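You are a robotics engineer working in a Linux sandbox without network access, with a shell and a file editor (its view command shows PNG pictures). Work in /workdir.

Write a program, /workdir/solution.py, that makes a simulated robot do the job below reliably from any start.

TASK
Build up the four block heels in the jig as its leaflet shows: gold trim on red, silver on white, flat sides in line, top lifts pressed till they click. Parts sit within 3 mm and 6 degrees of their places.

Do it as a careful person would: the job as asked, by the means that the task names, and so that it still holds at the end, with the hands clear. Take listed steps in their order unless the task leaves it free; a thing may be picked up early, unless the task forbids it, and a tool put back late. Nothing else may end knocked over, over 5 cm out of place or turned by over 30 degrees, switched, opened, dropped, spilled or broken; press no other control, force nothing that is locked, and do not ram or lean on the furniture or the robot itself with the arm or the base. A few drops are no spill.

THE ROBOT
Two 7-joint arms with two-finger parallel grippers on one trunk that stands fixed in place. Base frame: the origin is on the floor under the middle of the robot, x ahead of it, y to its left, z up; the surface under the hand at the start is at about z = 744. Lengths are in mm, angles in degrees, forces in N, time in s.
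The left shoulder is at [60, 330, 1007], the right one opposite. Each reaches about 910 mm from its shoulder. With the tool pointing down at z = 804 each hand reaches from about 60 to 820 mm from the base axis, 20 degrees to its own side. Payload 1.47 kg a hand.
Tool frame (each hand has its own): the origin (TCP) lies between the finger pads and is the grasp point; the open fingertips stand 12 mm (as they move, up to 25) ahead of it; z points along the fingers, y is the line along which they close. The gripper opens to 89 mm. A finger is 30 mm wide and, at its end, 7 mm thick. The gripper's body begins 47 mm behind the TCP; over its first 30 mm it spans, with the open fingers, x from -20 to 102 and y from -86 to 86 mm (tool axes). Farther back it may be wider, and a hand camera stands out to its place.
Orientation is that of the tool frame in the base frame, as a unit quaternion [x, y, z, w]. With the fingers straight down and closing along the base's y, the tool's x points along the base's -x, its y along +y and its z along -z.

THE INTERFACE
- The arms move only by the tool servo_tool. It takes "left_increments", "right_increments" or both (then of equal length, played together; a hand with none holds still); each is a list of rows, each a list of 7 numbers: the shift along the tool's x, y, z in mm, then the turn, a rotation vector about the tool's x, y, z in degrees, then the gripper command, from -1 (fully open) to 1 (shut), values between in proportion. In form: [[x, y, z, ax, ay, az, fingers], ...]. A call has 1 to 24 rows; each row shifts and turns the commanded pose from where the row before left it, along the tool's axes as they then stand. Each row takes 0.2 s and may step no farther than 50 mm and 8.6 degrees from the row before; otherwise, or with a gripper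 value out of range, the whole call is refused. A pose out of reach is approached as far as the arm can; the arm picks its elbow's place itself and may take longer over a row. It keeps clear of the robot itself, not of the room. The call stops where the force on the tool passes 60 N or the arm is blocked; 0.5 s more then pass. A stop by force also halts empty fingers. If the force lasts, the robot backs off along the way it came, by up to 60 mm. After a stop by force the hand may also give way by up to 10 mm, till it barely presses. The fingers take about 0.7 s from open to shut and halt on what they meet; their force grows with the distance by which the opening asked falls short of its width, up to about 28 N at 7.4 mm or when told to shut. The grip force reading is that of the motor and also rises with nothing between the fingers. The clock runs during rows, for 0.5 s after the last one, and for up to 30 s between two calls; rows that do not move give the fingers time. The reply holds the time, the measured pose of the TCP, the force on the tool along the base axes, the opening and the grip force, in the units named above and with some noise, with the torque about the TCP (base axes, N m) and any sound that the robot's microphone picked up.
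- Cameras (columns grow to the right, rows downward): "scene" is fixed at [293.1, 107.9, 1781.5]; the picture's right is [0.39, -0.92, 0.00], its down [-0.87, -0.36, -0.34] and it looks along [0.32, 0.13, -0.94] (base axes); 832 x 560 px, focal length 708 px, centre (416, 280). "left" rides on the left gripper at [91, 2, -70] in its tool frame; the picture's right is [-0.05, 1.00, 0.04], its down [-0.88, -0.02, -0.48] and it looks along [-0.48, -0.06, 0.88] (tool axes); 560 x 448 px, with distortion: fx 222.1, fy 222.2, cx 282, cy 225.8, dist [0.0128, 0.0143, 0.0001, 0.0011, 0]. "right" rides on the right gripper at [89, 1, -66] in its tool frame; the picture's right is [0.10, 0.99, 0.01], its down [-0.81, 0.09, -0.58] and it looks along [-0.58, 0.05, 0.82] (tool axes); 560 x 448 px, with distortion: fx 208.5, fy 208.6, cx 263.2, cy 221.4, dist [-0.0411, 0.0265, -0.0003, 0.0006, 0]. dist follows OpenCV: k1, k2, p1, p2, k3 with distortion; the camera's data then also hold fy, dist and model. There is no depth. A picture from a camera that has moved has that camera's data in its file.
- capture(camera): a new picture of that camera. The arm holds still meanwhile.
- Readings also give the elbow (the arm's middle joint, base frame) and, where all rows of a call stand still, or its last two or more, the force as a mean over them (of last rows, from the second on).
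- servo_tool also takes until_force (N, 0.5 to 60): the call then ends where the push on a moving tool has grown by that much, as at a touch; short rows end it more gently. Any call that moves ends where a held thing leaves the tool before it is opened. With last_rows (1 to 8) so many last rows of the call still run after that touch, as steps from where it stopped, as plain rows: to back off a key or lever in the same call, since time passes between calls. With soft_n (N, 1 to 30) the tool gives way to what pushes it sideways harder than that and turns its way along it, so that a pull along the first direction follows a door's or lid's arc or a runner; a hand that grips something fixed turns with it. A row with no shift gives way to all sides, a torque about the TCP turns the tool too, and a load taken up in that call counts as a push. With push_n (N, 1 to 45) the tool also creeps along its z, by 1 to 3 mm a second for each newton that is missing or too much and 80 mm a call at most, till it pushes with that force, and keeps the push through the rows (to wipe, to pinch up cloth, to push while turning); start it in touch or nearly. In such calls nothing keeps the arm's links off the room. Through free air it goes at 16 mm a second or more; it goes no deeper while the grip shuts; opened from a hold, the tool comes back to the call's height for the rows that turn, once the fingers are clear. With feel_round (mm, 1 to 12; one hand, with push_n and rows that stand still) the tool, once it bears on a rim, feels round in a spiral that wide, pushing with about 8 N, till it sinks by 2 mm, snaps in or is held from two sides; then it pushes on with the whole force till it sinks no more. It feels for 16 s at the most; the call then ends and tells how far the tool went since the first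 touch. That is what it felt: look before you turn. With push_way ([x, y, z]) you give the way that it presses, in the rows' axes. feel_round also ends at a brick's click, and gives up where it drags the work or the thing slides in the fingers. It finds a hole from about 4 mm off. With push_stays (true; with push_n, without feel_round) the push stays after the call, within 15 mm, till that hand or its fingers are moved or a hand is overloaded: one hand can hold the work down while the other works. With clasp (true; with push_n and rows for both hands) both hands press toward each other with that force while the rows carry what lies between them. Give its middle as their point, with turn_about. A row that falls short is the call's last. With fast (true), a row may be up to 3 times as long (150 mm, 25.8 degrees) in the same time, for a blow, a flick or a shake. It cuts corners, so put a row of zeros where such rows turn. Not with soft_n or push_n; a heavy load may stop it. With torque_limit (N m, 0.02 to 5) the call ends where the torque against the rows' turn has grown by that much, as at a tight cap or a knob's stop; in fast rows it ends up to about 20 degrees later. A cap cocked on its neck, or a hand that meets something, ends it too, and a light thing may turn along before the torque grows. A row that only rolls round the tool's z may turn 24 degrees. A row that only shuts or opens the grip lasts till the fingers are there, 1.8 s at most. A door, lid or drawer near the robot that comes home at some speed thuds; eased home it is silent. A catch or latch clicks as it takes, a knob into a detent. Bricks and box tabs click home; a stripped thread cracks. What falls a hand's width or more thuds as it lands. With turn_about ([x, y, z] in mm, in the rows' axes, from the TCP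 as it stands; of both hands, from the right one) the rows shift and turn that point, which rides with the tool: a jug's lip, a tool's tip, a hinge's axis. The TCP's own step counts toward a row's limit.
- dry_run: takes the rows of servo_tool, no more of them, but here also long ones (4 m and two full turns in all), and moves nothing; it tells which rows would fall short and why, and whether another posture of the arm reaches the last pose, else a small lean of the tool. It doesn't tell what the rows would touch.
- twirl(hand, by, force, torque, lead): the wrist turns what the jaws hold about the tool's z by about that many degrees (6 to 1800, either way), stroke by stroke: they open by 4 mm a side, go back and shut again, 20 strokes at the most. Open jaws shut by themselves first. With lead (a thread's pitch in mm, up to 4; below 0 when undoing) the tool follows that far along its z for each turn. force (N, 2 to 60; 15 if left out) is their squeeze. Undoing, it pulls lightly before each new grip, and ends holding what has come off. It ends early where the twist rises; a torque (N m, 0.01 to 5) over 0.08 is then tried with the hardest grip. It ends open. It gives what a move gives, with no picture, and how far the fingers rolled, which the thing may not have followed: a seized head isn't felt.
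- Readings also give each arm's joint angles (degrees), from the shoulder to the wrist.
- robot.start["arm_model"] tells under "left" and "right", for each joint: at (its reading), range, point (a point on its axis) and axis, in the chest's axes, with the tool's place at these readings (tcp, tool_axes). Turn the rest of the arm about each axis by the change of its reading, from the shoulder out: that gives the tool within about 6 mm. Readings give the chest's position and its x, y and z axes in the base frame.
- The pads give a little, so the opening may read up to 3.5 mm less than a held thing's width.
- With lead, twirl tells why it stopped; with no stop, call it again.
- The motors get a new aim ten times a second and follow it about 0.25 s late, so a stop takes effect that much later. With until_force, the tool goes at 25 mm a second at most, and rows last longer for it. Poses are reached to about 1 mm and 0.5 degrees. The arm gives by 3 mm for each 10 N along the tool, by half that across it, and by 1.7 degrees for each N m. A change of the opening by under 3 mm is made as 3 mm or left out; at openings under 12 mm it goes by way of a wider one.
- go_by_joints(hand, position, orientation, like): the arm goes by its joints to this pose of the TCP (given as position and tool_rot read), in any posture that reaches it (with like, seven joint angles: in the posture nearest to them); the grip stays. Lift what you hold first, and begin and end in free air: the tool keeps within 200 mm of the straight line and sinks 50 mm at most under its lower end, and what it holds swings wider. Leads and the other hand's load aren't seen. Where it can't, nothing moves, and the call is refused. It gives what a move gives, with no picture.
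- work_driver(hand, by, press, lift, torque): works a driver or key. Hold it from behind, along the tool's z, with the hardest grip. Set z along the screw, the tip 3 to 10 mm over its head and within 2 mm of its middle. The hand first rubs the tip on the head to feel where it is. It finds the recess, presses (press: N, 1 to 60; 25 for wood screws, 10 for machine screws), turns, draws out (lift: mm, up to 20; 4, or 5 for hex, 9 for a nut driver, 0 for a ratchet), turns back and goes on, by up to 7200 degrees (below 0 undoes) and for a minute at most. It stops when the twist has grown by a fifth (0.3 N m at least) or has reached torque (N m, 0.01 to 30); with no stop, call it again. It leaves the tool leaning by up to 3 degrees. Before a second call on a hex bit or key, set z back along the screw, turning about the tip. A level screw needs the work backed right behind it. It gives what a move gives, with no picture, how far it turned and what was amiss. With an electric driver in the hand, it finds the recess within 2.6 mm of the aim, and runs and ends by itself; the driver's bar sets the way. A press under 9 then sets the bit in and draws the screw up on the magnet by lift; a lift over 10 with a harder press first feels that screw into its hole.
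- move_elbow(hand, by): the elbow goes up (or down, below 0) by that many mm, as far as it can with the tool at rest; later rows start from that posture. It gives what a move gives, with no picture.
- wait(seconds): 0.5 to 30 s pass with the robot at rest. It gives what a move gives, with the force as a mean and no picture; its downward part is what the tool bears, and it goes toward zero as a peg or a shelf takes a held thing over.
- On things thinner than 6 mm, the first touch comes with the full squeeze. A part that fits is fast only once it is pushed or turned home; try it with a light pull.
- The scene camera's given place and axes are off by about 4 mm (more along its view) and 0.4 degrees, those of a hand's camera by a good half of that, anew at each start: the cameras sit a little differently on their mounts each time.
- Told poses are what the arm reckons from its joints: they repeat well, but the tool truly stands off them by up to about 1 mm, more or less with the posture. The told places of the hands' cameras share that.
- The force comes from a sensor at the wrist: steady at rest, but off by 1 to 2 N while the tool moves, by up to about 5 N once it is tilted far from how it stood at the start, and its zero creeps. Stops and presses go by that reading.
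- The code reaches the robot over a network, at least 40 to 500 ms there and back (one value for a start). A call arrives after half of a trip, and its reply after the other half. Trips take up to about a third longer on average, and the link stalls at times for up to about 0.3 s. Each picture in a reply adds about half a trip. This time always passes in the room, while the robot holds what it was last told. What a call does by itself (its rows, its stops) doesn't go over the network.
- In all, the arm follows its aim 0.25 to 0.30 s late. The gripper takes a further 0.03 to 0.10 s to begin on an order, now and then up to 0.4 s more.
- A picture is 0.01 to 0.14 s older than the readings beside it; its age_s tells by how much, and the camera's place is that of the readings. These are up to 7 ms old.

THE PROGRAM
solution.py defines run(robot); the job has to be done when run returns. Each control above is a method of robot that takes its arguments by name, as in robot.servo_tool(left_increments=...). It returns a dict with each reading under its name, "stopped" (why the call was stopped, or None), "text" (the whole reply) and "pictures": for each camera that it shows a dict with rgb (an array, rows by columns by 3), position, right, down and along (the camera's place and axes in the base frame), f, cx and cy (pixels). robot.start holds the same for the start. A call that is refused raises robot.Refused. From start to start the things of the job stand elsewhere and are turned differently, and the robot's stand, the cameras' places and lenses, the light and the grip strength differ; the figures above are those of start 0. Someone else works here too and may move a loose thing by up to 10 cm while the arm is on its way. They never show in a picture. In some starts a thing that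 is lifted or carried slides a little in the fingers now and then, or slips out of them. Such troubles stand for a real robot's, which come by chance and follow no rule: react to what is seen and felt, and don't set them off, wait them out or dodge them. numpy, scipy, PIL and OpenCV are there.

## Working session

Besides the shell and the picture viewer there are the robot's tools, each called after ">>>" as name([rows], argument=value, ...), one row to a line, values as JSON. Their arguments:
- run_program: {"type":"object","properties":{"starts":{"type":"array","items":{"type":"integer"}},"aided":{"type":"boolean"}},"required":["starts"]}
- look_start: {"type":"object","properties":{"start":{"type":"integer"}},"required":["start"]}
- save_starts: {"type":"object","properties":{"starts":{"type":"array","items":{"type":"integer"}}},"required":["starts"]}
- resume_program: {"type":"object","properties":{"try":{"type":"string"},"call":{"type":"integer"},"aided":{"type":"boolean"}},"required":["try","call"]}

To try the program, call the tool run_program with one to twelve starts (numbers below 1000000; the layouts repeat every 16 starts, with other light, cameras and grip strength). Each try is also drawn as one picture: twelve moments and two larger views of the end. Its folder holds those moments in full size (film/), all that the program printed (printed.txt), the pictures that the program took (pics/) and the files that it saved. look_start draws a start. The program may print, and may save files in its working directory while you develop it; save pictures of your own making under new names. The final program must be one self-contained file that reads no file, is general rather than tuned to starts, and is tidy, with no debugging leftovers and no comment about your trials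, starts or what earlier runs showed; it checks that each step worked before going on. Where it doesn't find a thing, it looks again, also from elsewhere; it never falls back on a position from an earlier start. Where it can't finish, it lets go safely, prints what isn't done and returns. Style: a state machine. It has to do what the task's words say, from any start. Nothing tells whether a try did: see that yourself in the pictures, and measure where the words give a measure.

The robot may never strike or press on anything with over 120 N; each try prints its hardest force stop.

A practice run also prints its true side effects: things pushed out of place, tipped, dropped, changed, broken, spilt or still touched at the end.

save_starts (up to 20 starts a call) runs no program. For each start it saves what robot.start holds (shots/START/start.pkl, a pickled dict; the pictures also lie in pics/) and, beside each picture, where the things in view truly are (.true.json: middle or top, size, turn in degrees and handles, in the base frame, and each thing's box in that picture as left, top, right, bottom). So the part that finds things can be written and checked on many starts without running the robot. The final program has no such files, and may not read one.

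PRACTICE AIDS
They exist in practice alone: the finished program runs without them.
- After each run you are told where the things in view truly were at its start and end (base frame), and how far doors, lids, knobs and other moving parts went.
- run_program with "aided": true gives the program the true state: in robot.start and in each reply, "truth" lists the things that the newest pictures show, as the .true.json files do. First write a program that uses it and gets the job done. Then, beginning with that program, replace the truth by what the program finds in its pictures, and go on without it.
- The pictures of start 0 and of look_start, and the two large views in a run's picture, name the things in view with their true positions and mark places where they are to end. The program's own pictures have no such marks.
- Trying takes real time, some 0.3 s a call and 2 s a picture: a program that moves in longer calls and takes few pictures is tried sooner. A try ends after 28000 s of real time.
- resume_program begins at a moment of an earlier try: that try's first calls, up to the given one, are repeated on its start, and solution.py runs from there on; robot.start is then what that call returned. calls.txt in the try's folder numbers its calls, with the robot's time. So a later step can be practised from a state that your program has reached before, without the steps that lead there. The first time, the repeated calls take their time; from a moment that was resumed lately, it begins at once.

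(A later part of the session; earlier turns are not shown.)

>>> run_program(starts=[100,101,102,103,104,105,106,107,108,109])

```text
start 100: the program ran to its end; ended at 1090 s after 611 calls; force stops 0; side effects: none; picture: runs/034_start100/film.png
truly, at the start (base frame, mm): keeper bar middle [655.0, -2.0, 745.0], turned -90.0 degrees; red block heel middle [433.0, 77.0, 762.0], turned -90.0 degrees; steel heel tube middle [745.0, 198.0, 763.0], turned -7.0 degrees; gold trim plate middle [700.0, 263.0, 742.0], turned -35.0 degrees; red block heel middle [478.0, 386.0, 762.0], turned 28.0 degrees; steel heel tube middle [735.0, 165.0, 763.0], turned -167.0 degrees; gold trim plate middle [443.0, -186.0, 742.0], turned -78.0 degrees; white block heel middle [405.0, -286.0, 762.0], turned 4.0 degrees; steel heel tube middle [724.0, 132.0, 763.0], turned -91.0 degrees; silver trim plate middle [583.0, -313.0, 742.0], turned -13.0 degrees; white block heel middle [512.0, -314.0, 762.0], turned 37.0 degrees; steel heel tube middle [713.0, 100.0, 763.0], turned 62.0 degrees; silver trim plate middle [761.0, 267.0, 742.0], turned 61.0 degrees; top lift middle [500.0, -26.0, 747.0], turned 176.0 degrees; top lift middle [517.0, 259.0, 747.0], turned -16.0 degrees; top lift middle [630.0, -234.0, 747.0], turned -144.0 degrees
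truly, at the end (base frame, mm): keeper bar middle [551.0, 11.0, 758.0], turned 91.0 degrees; red block heel middle [587.0, 51.0, 775.0], turned -86.0 degrees; gold trim plate middle [586.0, 128.0, 804.0], turned -88.0 degrees; red block heel middle [586.0, 128.0, 775.0], turned -91.0 degrees; steel heel tube middle [587.0, 51.0, 788.0], turned -168.0 degrees; gold trim plate middle [587.0, 51.0, 804.0], turned -90.0 degrees; white block heel middle [586.0, -27.0, 775.0], turned -90.0 degrees; steel heel tube middle [587.0, -27.0, 788.0], turned -97.0 degrees; silver trim plate middle [590.0, -103.0, 804.0], turned -89.0 degrees; white block heel middle [590.0, -104.0, 775.0], turned -89.0 degrees; silver trim plate middle [587.0, -27.0, 804.0], turned -89.0 degrees; top lift middle [587.0, 51.0, 806.0], turned -89.0 degrees; top lift middle [586.0, 128.0, 806.0], turned -90.0 degrees; top lift middle [587.0, -27.0, 806.0], turned -90.0 degrees; top lift middle [590.0, -104.0, 806.0], turned -89.0 degrees
All four heels are built up.

start 101: the program ran to its end; ended at 1138 s after 690 calls; force stops 0; side effects: none; picture: runs/034_start101/film.png
truly, at the start (base frame, mm): keeper bar middle [707.0, -72.0, 743.0], turned -98.0 degrees; red block heel middle [514.0, -232.0, 759.0], turned -106.0 degrees; steel heel tube middle [704.0, 249.0, 759.0], turned 160.0 degrees; gold trim plate middle [756.0, -306.0, 741.0], turned -172.0 degrees; red block heel middle [434.0, 73.0, 759.0], turned 72.0 degrees; steel heel tube middle [722.0, 224.0, 759.0], turned -146.0 degrees; gold trim plate middle [768.0, 342.0, 741.0], turned -42.0 degrees; white block heel middle [521.0, 266.0, 759.0], turned -57.0 degrees; steel heel tube middle [739.0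, 199.0, 759.0], turned 168.0 degrees; silver trim plate middle [535.0, 360.0, 741.0], turned -121.0 degrees; white block heel middle [423.0, -139.0, 759.0], turned -172.0 degrees; steel heel tube middle [757.0, 174.0, 759.0], turned -108.0 degrees; silver trim plate middle [539.0, -348.0, 741.0], turned 64.0 degrees; top lift middle [666.0, 294.0, 745.0], turned 107.0 degrees; top lift middle [495.0, -53.0, 745.0], turned 29.0 degrees; top lift middle [659.0, -279.0, 745.0], turned 149.0 degrees
truly, at the end (base frame, mm): keeper bar middle [593.0, 20.0, 755.0], turned -92.0 degrees; red block heel middle [627.0, 53.0, 770.0], turned -92.0 degrees; gold trim plate middle [628.0, 52.0, 796.0], turned -91.0 degrees; red block heel middle [629.0, 121.0, 770.0], turned -94.0 degrees; steel heel tube middle [628.0, 53.0, 782.0], turned 77.0 degrees; gold trim plate middle [630.0, 120.0, 796.0], turned -99.0 degrees; white block heel middle [624.0, -17.0, 770.0], turned -91.0 degrees; steel heel tube middle [625.0, -17.0, 782.0], turned 141.0 degrees; silver trim plate middle [624.0, -17.0, 796.0], turned -91.0 degrees; white block heel middle [622.0, -86.0, 770.0], turned -92.0 degrees; silver trim plate middle [623.0, -86.0, 796.0], turned -92.0 degrees; top lift middle [629.0, 121.0, 798.0], turned -93.0 degrees; top lift middle [627.0, 53.0, 798.0], turned -92.0 degrees; top lift middle [622.0, -86.0, 798.0], turned -92.0 degrees; top lift middle [625.0, -17.0, 798.0], turned -95.0 degrees; spare glue bottle middle [414.0, 532.0, 823.0], turned 94.0 degrees
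tube 2: the left arm was stopped on its way: stopped (left hand): the held thing left the tool; the commanded pose is now the measured one
tube 2: it is not in its place
tube 2: the fingers did not get the part
All four heels are built up.

start 102: the program ran to its end; ended at 1597 s after 811 calls; force stops 0; side effects: none; picture: runs/034_start102/film.png
truly, at the start (base frame, mm): keeper bar middle [661.0, 94.0, 740.0], turned -94.0 degrees; red block heel middle [428.0, 205.0, 755.0], turned -167.0 degrees; steel heel tube middle [734.0, 200.0, 756.0], turned 133.0 degrees; gold trim plate middle [550.0, 230.0, 737.0], turned 99.0 degrees; red block heel middle [503.0, -319.0, 755.0], turned -41.0 degrees; steel heel tube middle [728.0, 170.0, 756.0], turned -19.0 degrees; gold trim plate middle [655.0, -140.0, 737.0], turned 35.0 degrees; white block heel middle [461.0, -166.0, 755.0], turned -103.0 degrees; steel heel tube middle [721.0, 140.0, 756.0], turned -35.0 degrees; silver trim plate middle [536.0, -250.0, 737.0], turned 13.0 degrees; white block heel middle [614.0, 332.0, 755.0], turned 14.0 degrees; steel heel tube middle [715.0, 109.0, 756.0], turned -131.0 degrees; silver trim plate middle [302.0, 268.0, 737.0], turned 134.0 degrees; top lift middle [737.0, -257.0, 742.0], turned 75.0 degrees; top lift middle [543.0, -162.0, 742.0], turned -34.0 degrees; top lift middle [447.0, -24.0, 742.0], turned -85.0 degrees
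truly, at the end (base frame, mm): keeper bar middle [540.0, 29.0, 752.0], turned -87.0 degrees; red block heel middle [567.0, 134.0, 767.0], turned -89.0 degrees; gold trim plate middle [568.0, 134.0, 793.0], turned -88.0 degrees; red block heel middle [571.0, 64.0, 767.0], turned -87.0 degrees; gold trim plate middle [572.0, 64.0, 793.0], turned -87.0 degrees; white block heel middle [577.0, -75.0, 767.0], turned -87.0 degrees; silver trim plate middle [578.0, -74.0, 793.0], turned -90.0 degrees; white block heel middle [574.0, -4.0, 767.0], turned -87.0 degrees; silver trim plate middle [574.0, -4.0, 793.0], turned -87.0 degrees; top lift middle [578.0, -75.0, 795.0], turned -88.0 degrees; top lift middle [571.0, 64.0, 795.0], turned -87.0 degrees; top lift middle [568.0, 134.0, 795.0], turned -88.0 degrees; top lift middle [574.0, -4.0, 795.0], turned -86.0 degrees
heel 2: the part is not where it was
heel 3: the part did not come along
trim 1: the part did not come along
trim 1: the left arm was stopped on its way: stopped (left hand): the held thing left the tool; the commanded pose is now the measured one
lift 3: the right arm was stopped on its way: stopped (right hand): the held thing left the tool; the commanded pose is now the measured one
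All four heels are built up.

start 103: the program ran to its end; ended at 886 s after 564 calls; force stops 0; side effects: none; picture: runs/034_start103/film.png
truly, at the start (base frame, mm): keeper bar middle [694.0, -36.0, 740.0], turned -80.0 degrees; red block heel middle [406.0, -197.0, 757.0], turned 150.0 degrees; steel heel tube middle [782.0, 219.0, 757.0], turned -127.0 degrees; gold trim plate middle [451.0, 95.0, 737.0], turned -153.0 degrees; red block heel middle [746.0, 323.0, 757.0], turned -129.0 degrees; steel heel tube middle [779.0, 186.0, 757.0], turned -25.0 degrees; gold trim plate middle [691.0, -295.0, 737.0], turned 82.0 degrees; white block heel middle [470.0, -59.0, 757.0], turned -72.0 degrees; steel heel tube middle [776.0, 153.0, 757.0], turned 21.0 degrees; silver trim plate middle [480.0, -329.0, 737.0], turned -7.0 degrees; white block heel middle [446.0, 265.0, 757.0], turned 130.0 degrees; steel heel tube middle [773.0, 119.0, 757.0], turned 3.0 degrees; silver trim plate middle [653.0, 277.0, 737.0], turned 68.0 degrees; top lift middle [563.0, -237.0, 742.0], turned -44.0 degrees; top lift middle [458.0, 37.0, 742.0], turned -178.0 degrees; top lift middle [679.0, -245.0, 742.0], turned -77.0 degrees
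truly, at the end (base frame, mm): keeper bar middle [566.0, -19.0, 753.0], turned -87.0 degrees; red block heel middle [600.0, 20.0, 769.0], turned -87.0 degrees; steel heel tube middle [596.0, 95.0, 782.0], turned -176.0 degrees; gold trim plate middle [597.0, 94.0, 797.0], turned -86.0 degrees; red block heel middle [596.0, 95.0, 769.0], turned -87.0 degrees; steel heel tube middle [601.0, 20.0, 782.0], turned -13.0 degrees; gold trim plate middle [600.0, 20.0, 797.0], turned -87.0 degrees; white block heel middle [608.0, -130.0, 769.0], turned -87.0 degrees; steel heel tube middle [604.0, -55.0, 782.0], turned -22.0 degrees; silver trim plate middle [608.0, -130.0, 797.0], turned -87.0 degrees; white block heel middle [604.0, -55.0, 769.0], turned -86.0 degrees; steel heel tube middle [608.0, -130.0, 782.0], turned -5.0 degrees; silver trim plate middle [604.0, -55.0, 797.0], turned -87.0 degrees; top lift middle [601.0, 20.0, 799.0], turned -87.0 degrees; top lift middle [596.0, 95.0, 799.0], turned -87.0 degrees; top lift middle [604.0, -55.0, 799.0], turned -89.0 degrees
heel 2: the part is not where it was
All four heels are built up.

start 104: the program ran to its end; ended at 1375 s after 742 calls; force stops 0; side effects: none; picture: runs/034_start104/film.png
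truly, at the start (base frame, mm): keeper bar middle [686.0, 99.0, 738.0], turned -85.0 degrees; red block heel middle [476.0, -267.0, 755.0], turned -164.0 degrees; steel heel tube middle [747.0, 319.0, 755.0], turned -77.0 degrees; gold trim plate middle [805.0, 348.0, 735.0], turned 82.0 degrees; red block heel middle [463.0, 207.0, 755.0], turned 166.0 degrees; steel heel tube middle [754.0, 286.0, 755.0], turned -46.0 degrees; gold trim plate middle [614.0, -173.0, 735.0], turned -158.0 degrees; white block heel middle [488.0, -111.0, 755.0], turned -25.0 degrees; steel heel tube middle [762.0, 253.0, 755.0], turned 23.0 degrees; silver trim plate middle [724.0, -185.0, 735.0], turned -154.0 degrees; white block heel middle [373.0, 315.0, 755.0], turned -29.0 degrees; steel heel tube middle [770.0, 220.0, 755.0], turned 120.0 degrees; silver trim plate middle [704.0, 458.0, 735.0], turned 41.0 degrees; top lift middle [457.0, 86.0, 740.0], turned -20.0 degrees; top lift middle [787.0, 72.0, 748.0], turned 138.0 degrees; top lift middle [774.0, -248.0, 740.0], turned -65.0 degrees
truly, at the end (base frame, mm): keeper bar middle [577.0, 97.0, 751.0], turned -83.0 degrees; red block heel middle [608.0, 139.0, 768.0], turned -84.0 degrees; gold trim plate middle [598.0, 216.0, 796.0], turned -82.0 degrees; red block heel middle [598.0, 216.0, 768.0], turned -84.0 degrees; gold trim plate middle [608.0, 138.0, 796.0], turned -84.0 degrees; white block heel middle [625.0, -13.0, 768.0], turned -84.0 degrees; silver trim plate middle [626.0, -13.0, 796.0], turned -84.0 degrees; white block heel middle [618.0, 64.0, 768.0], turned -83.0 degrees; steel heel tube middle [626.0, -13.0, 781.0], turned 78.0 degrees; silver trim plate middle [619.0, 64.0, 796.0], turned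 -82.0 degrees; top lift middle [598.0, 216.0, 798.0], turned -84.0 degrees; top lift middle [609.0, 139.0, 798.0], turned -85.0 degrees; top lift middle [626.0, -13.0, 798.0], turned -82.0 degrees; top lift middle [618.0, 64.0, 798.0], turned -85.0 degrees; glue bottle middle [372.0, 489.0, 817.0], turned 96.0 degrees; clamp nut middle [419.0, 602.0, 740.0], turned -86.0 degrees
lift 2: it did not go in
lift 2: it is not in its place
lift 4: the part did not come along
All four heels are built up.

start 105: the program ran to its end; ended at 944 s after 547 calls; force stops 0; side effects: none; picture: runs/034_start105/film.png
truly, at the start (base frame, mm): keeper bar middle [649.0, 28.0, 752.0], turned -86.0 degrees; red block heel middle [499.0, 219.0, 768.0], turned 6.0 degrees; steel heel tube middle [744.0, 181.0, 768.0], turned -84.0 degrees; gold trim plate middle [475.0, 63.0, 750.0], turned 137.0 degrees; red block heel middle [557.0, 246.0, 768.0], turned 171.0 degrees; steel heel tube middle [749.0, 151.0, 768.0], turned -105.0 degrees; gold trim plate middle [606.0, -209.0, 750.0], turned 164.0 degrees; white block heel middle [399.0, -65.0, 768.0], turned 20.0 degrees; steel heel tube middle [755.0, 121.0, 768.0], turned 140.0 degrees; silver trim plate middle [661.0, 307.0, 750.0], turned -160.0 degrees; white block heel middle [437.0, 9.0, 768.0], turned -132.0 degrees; steel heel tube middle [761.0, 90.0, 768.0], turned -180.0 degrees; silver trim plate middle [519.0, -333.0, 750.0], turned -23.0 degrees; top lift middle [584.0, 190.0, 754.0], turned -170.0 degrees; top lift middle [751.0, -318.0, 754.0], turned -74.0 degrees; top lift middle [468.0, -217.0, 754.0], turned 41.0 degrees
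truly, at the end (base frame, mm): keeper bar middle [538.0, -1.0, 764.0], turned -89.0 degrees; red block heel middle [571.0, 35.0, 779.0], turned -89.0 degrees; gold trim plate middle [571.0, 103.0, 805.0], turned -88.0 degrees; red block heel middle [570.0, 103.0, 779.0], turned -90.0 degrees; steel heel tube middle [571.0, 35.0, 791.0], turned -131.0 degrees; gold trim plate middle [571.0, 35.0, 805.0], turned -90.0 degrees; white block heel middle [570.0, -106.0, 779.0], turned -90.0 degrees; steel heel tube middle [570.0, -36.0, 791.0], turned 91.0 degrees; silver trim plate middle [570.0, -36.0, 805.0], turned -89.0 degrees; white block heel middle [569.0, -36.0, 779.0], turned -89.0 degrees; silver trim plate middle [571.0, -106.0, 805.0], turned -90.0 degrees; top lift middle [571.0, 103.0, 807.0], turned -90.0 degrees; top lift middle [571.0, -106.0, 807.0], turned -90.0 degrees; top lift middle [571.0, 35.0, 807.0], turned -89.0 degrees; top lift middle [570.0, -36.0, 807.0], turned -89.0 degrees
trim 2: the part is not where it was
All four heels are built up.

start 106: the program ran to its end; ended at 995 s after 585 calls; force stops 1, the hardest at 60 N; side effects: none; picture: runs/034_start106/film.png
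truly, at the start (base frame, mm): keeper bar middle [670.0, 86.0, 748.0], turned -95.0 degrees; red block heel middle [337.0, -21.0, 763.0], turned 173.0 degrees; steel heel tube middle [735.0, 240.0, 764.0], turned -30.0 degrees; gold trim plate middle [816.0, 345.0, 746.0], turned -74.0 degrees; red block heel middle [445.0, 113.0, 763.0], turned -81.0 degrees; steel heel tube middle [734.0, 209.0, 764.0], turned 76.0 degrees; gold trim plate middle [587.0, 396.0, 746.0], turned -159.0 degrees; white block heel middle [688.0, 329.0, 763.0], turned 98.0 degrees; steel heel tube middle [734.0, 179.0, 764.0], turned 103.0 degrees; silver trim plate middle [629.0, -321.0, 746.0], turned 89.0 degrees; white block heel middle [548.0, 339.0, 763.0], turned -166.0 degrees; steel heel tube middle [734.0, 148.0, 764.0], turned -130.0 degrees; silver trim plate middle [518.0, -262.0, 746.0], turned -47.0 degrees; top lift middle [672.0, -142.0, 750.0], turned -20.0 degrees; top lift middle [787.0, -206.0, 750.0], turned 98.0 degrees; top lift middle [577.0, -320.0, 750.0], turned 8.0 degrees
truly, at the end (base frame, mm): keeper bar middle [553.0, 95.0, 759.0], turned -88.0 degrees; red block heel middle [583.0, 129.0, 775.0], turned -86.0 degrees; gold trim plate middle [583.0, 129.0, 800.0], turned -88.0 degrees; red block heel middle [581.0, 198.0, 775.0], turned -87.0 degrees; gold trim plate middle [581.0, 198.0, 800.0], turned -90.0 degrees; white block heel middle [589.0, -7.0, 775.0], turned -86.0 degrees; silver trim plate middle [589.0, -7.0, 800.0], turned -88.0 degrees; white block heel middle [587.0, 61.0, 775.0], turned -88.0 degrees; steel heel tube middle [589.0, -7.0, 786.0], turned -112.0 degrees; silver trim plate middle [587.0, 61.0, 800.0], turned -88.0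 degrees; top lift middle [581.0, 198.0, 802.0], turned -89.0 degrees; top lift middle [587.0, 61.0, 802.0], turned -88.0 degrees; top lift middle [589.0, -7.0, 802.0], turned -88.0 degrees; top lift middle [584.0, 129.0, 802.0], turned -89.0 degrees
All four heels are built up.

start 107: the program ran to its end; ended at 1098 s after 597 calls; force stops 0; side effects: none; picture: runs/034_start107/film.png
truly, at the start (base frame, mm): keeper bar middle [653.0, 373.0, 753.0], turned -89.0 degrees; red block heel middle [725.0, 687.0, 768.0], turned -127.0 degrees; steel heel tube middle [736.0, 535.0, 769.0], turned -173.0 degrees; gold trim plate middle [365.0, 669.0, 750.0], turned -150.0 degrees; red block heel middle [346.0, 481.0, 768.0], turned -132.0 degrees; steel heel tube middle [729.0, 504.0, 769.0], turned 2.0 degrees; gold trim plate middle [606.0, 155.0, 750.0], turned -116.0 degrees; white block heel middle [440.0, 399.0, 768.0], turned -96.0 degrees; steel heel tube middle [722.0, 474.0, 769.0], turned -135.0 degrees; silver trim plate middle [760.0, -5.0, 750.0], turned 180.0 degrees; white block heel middle [576.0, 102.0, 768.0], turned 69.0 degrees; steel heel tube middle [715.0, 443.0, 769.0], turned -132.0 degrees; silver trim plate middle [484.0, 608.0, 750.0], turned -95.0 degrees; top lift middle [543.0, 716.0, 755.0], turned -111.0 degrees; top lift middle [675.0, 154.0, 755.0], turned -121.0 degrees; top lift middle [435.0, 197.0, 755.0], turned 4.0 degrees
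truly, at the end (base frame, mm): keeper bar middle [533.0, 361.0, 764.0], turned 95.0 degrees; red block heel middle [557.0, 471.0, 780.0], turned -86.0 degrees; gold trim plate middle [557.0, 470.0, 806.0], turned -90.0 degrees; red block heel middle [563.0, 400.0, 780.0], turned -86.0 degrees; gold trim plate middle [563.0, 400.0, 806.0], turned -85.0 degrees; white block heel middle [569.0, 329.0, 780.0], turned -86.0 degrees; silver trim plate middle [570.0, 329.0, 806.0], turned -86.0 degrees; white block heel middle [575.0, 258.0, 780.0], turned -85.0 degrees; silver trim plate middle [576.0, 259.0, 806.0], turned -85.0 degrees; top lift middle [557.0, 471.0, 809.0], turned -85.0 degrees; top lift middle [576.0, 258.0, 809.0], turned -85.0 degrees; top lift middle [570.0, 329.0, 809.0], turned -89.0 degrees; top lift middle [563.0, 400.0, 809.0], turned -84.0 degrees
trim 4: no hand can get at the part
trim 4: the part is not where it was
All four heels are built up.

start 108: the program ran to its end; ended at 1089 s after 695 calls; force stops 0; side effects: none; picture: runs/034_start108/film.png
truly, at the start (base frame, mm): keeper bar middle [714.0, 74.0, 746.0], turned -86.0 degrees; red block heel middle [714.0, 337.0, 762.0], turned -45.0 degrees; steel heel tube middle [765.0, 209.0, 762.0], turned 93.0 degrees; gold trim plate middle [410.0, 214.0, 744.0], turned -125.0 degrees; red block heel middle [816.0, 298.0, 762.0], turned 92.0 degrees; steel heel tube middle [772.0, 179.0, 762.0], turned 143.0 degrees; gold trim plate middle [506.0, 108.0, 744.0], turned 107.0 degrees; white block heel middle [464.0, 43.0, 762.0], turned 94.0 degrees; steel heel tube middle [779.0, 148.0, 762.0], turned -155.0 degrees; silver trim plate middle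 [471.0, -130.0, 744.0], turned -130.0 degrees; white block heel middle [602.0, -201.0, 762.0], turned 33.0 degrees; steel heel tube middle [786.0, 117.0, 762.0], turned 134.0 degrees; silver trim plate middle [379.0, 74.0, 744.0], turned -33.0 degrees; top lift middle [700.0, -191.0, 748.0], turned 171.0 degrees; top lift middle [463.0, 149.0, 748.0], turned 120.0 degrees; top lift middle [538.0, -86.0, 748.0], turned -104.0 degrees
truly, at the end (base frame, mm): keeper bar middle [586.0, 54.0, 758.0], turned -92.0 degrees; red block heel middle [623.0, 159.0, 774.0], turned -94.0 degrees; gold trim plate middle [623.0, 159.0, 800.0], turned -93.0 degrees; red block heel middle [621.0, 88.0, 774.0], turned -93.0 degrees; gold trim plate middle [621.0, 89.0, 800.0], turned -93.0 degrees; white block heel middle [618.0, 17.0, 774.0], turned -91.0 degrees; silver trim plate middle [615.0, -54.0, 800.0], turned -91.0 degrees; white block heel middle [614.0, -54.0, 774.0], turned -91.0 degrees; steel heel tube middle [615.0, -54.0, 786.0], turned 102.0 degrees; silver trim plate middle [620.0, 17.0, 800.0], turned -87.0 degrees; top lift middle [615.0, -54.0, 802.0], turned -92.0 degrees; top lift middle [624.0, 159.0, 802.0], turned -90.0 degrees; top lift middle [622.0, 88.0, 802.0], turned -92.0 degrees; top lift middle [619.0, 17.0, 802.0], turned -89.0 degrees
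heel 1: the part did not come along
All four heels are built up.

start 109: the program ran to its end; ended at 1099 s after 597 calls; force stops 0; side effects: none; picture: runs/034_start109/film.png
truly, at the start (base frame, mm): keeper bar middle [743.0, 103.0, 747.0], turned -88.0 degrees; red block heel middle [529.0, -27.0, 764.0], turned -157.0 degrees; steel heel tube middle [820.0, 250.0, 764.0], turned 161.0 degrees; gold trim plate middle [674.0, 298.0, 744.0], turned -113.0 degrees; red block heel middle [524.0, -149.0, 764.0], turned 150.0 degrees; steel heel tube middle [824.0, 216.0, 764.0], turned -71.0 degrees; gold trim plate middle [745.0, 392.0, 744.0], turned -4.0 degrees; white block heel middle [536.0, 194.0, 764.0], turned -11.0 degrees; steel heel tube middle [828.0, 182.0, 764.0], turned -19.0 degrees; silver trim plate middle [536.0, -324.0, 744.0], turned 110.0 degrees; white block heel middle [424.0, 262.0, 764.0], turned 22.0 degrees; steel heel tube middle [833.0, 149.0, 764.0], turned -138.0 degrees; silver trim plate middle [610.0, -137.0, 744.0], turned 78.0 degrees; top lift middle [783.0, -241.0, 749.0], turned 17.0 degrees; top lift middle [587.0, -192.0, 749.0], turned 123.0 degrees; top lift middle [485.0, 80.0, 749.0], turned -137.0 degrees
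truly, at the end (base frame, mm): keeper bar middle [595.0, 84.0, 760.0], turned -95.0 degrees; red block heel middle [641.0, 195.0, 777.0], turned -96.0 degrees; gold trim plate middle [634.0, 119.0, 805.0], turned -95.0 degrees; red block heel middle [633.0, 120.0, 777.0], turned -95.0 degrees; gold trim plate middle [642.0, 196.0, 805.0], turned -93.0 degrees; white block heel middle [620.0, -34.0, 777.0], turned -95.0 degrees; silver trim plate middle [620.0, -34.0, 805.0], turned -98.0 degrees; white block heel middle [627.0, 43.0, 777.0], turned -95.0 degrees; steel heel tube middle [620.0, -34.0, 790.0], turned -143.0 degrees; silver trim plate middle [628.0, 43.0, 805.0], turned -94.0 degrees; top lift middle [620.0, -34.0, 808.0], turned -94.0 degrees; top lift middle [628.0, 43.0, 808.0], turned -94.0 degrees; top lift middle [642.0, 195.0, 808.0], turned -98.0 degrees; top lift middle [634.0, 120.0, 808.0], turned -95.0 degrees; spare glue bottle middle [461.0, 575.0, 826.0], turned 107.0 degrees
All four heels are built up.
```

```bash
cd /workdir && ls && ls runs | tail -20
```

```text
build.sh
dev
dv.py
ed.py
ld.py
lg.sh
mont.py
ov.py
pics
r.py
rel.py
runs
shots
sm.py
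solution.py
src
src_019
src_023
src_026
src_032
src_034
start0
t.py
up.py
v
027_start55
028_start55
029_start55
030_start55
031_start55
032_start55
033_start56
033_start57
033_start58
033_start59
034_start100
034_start101
034_start102
034_start103
034_start104
034_start105
034_start106
034_start107
034_start108
034_start109
```

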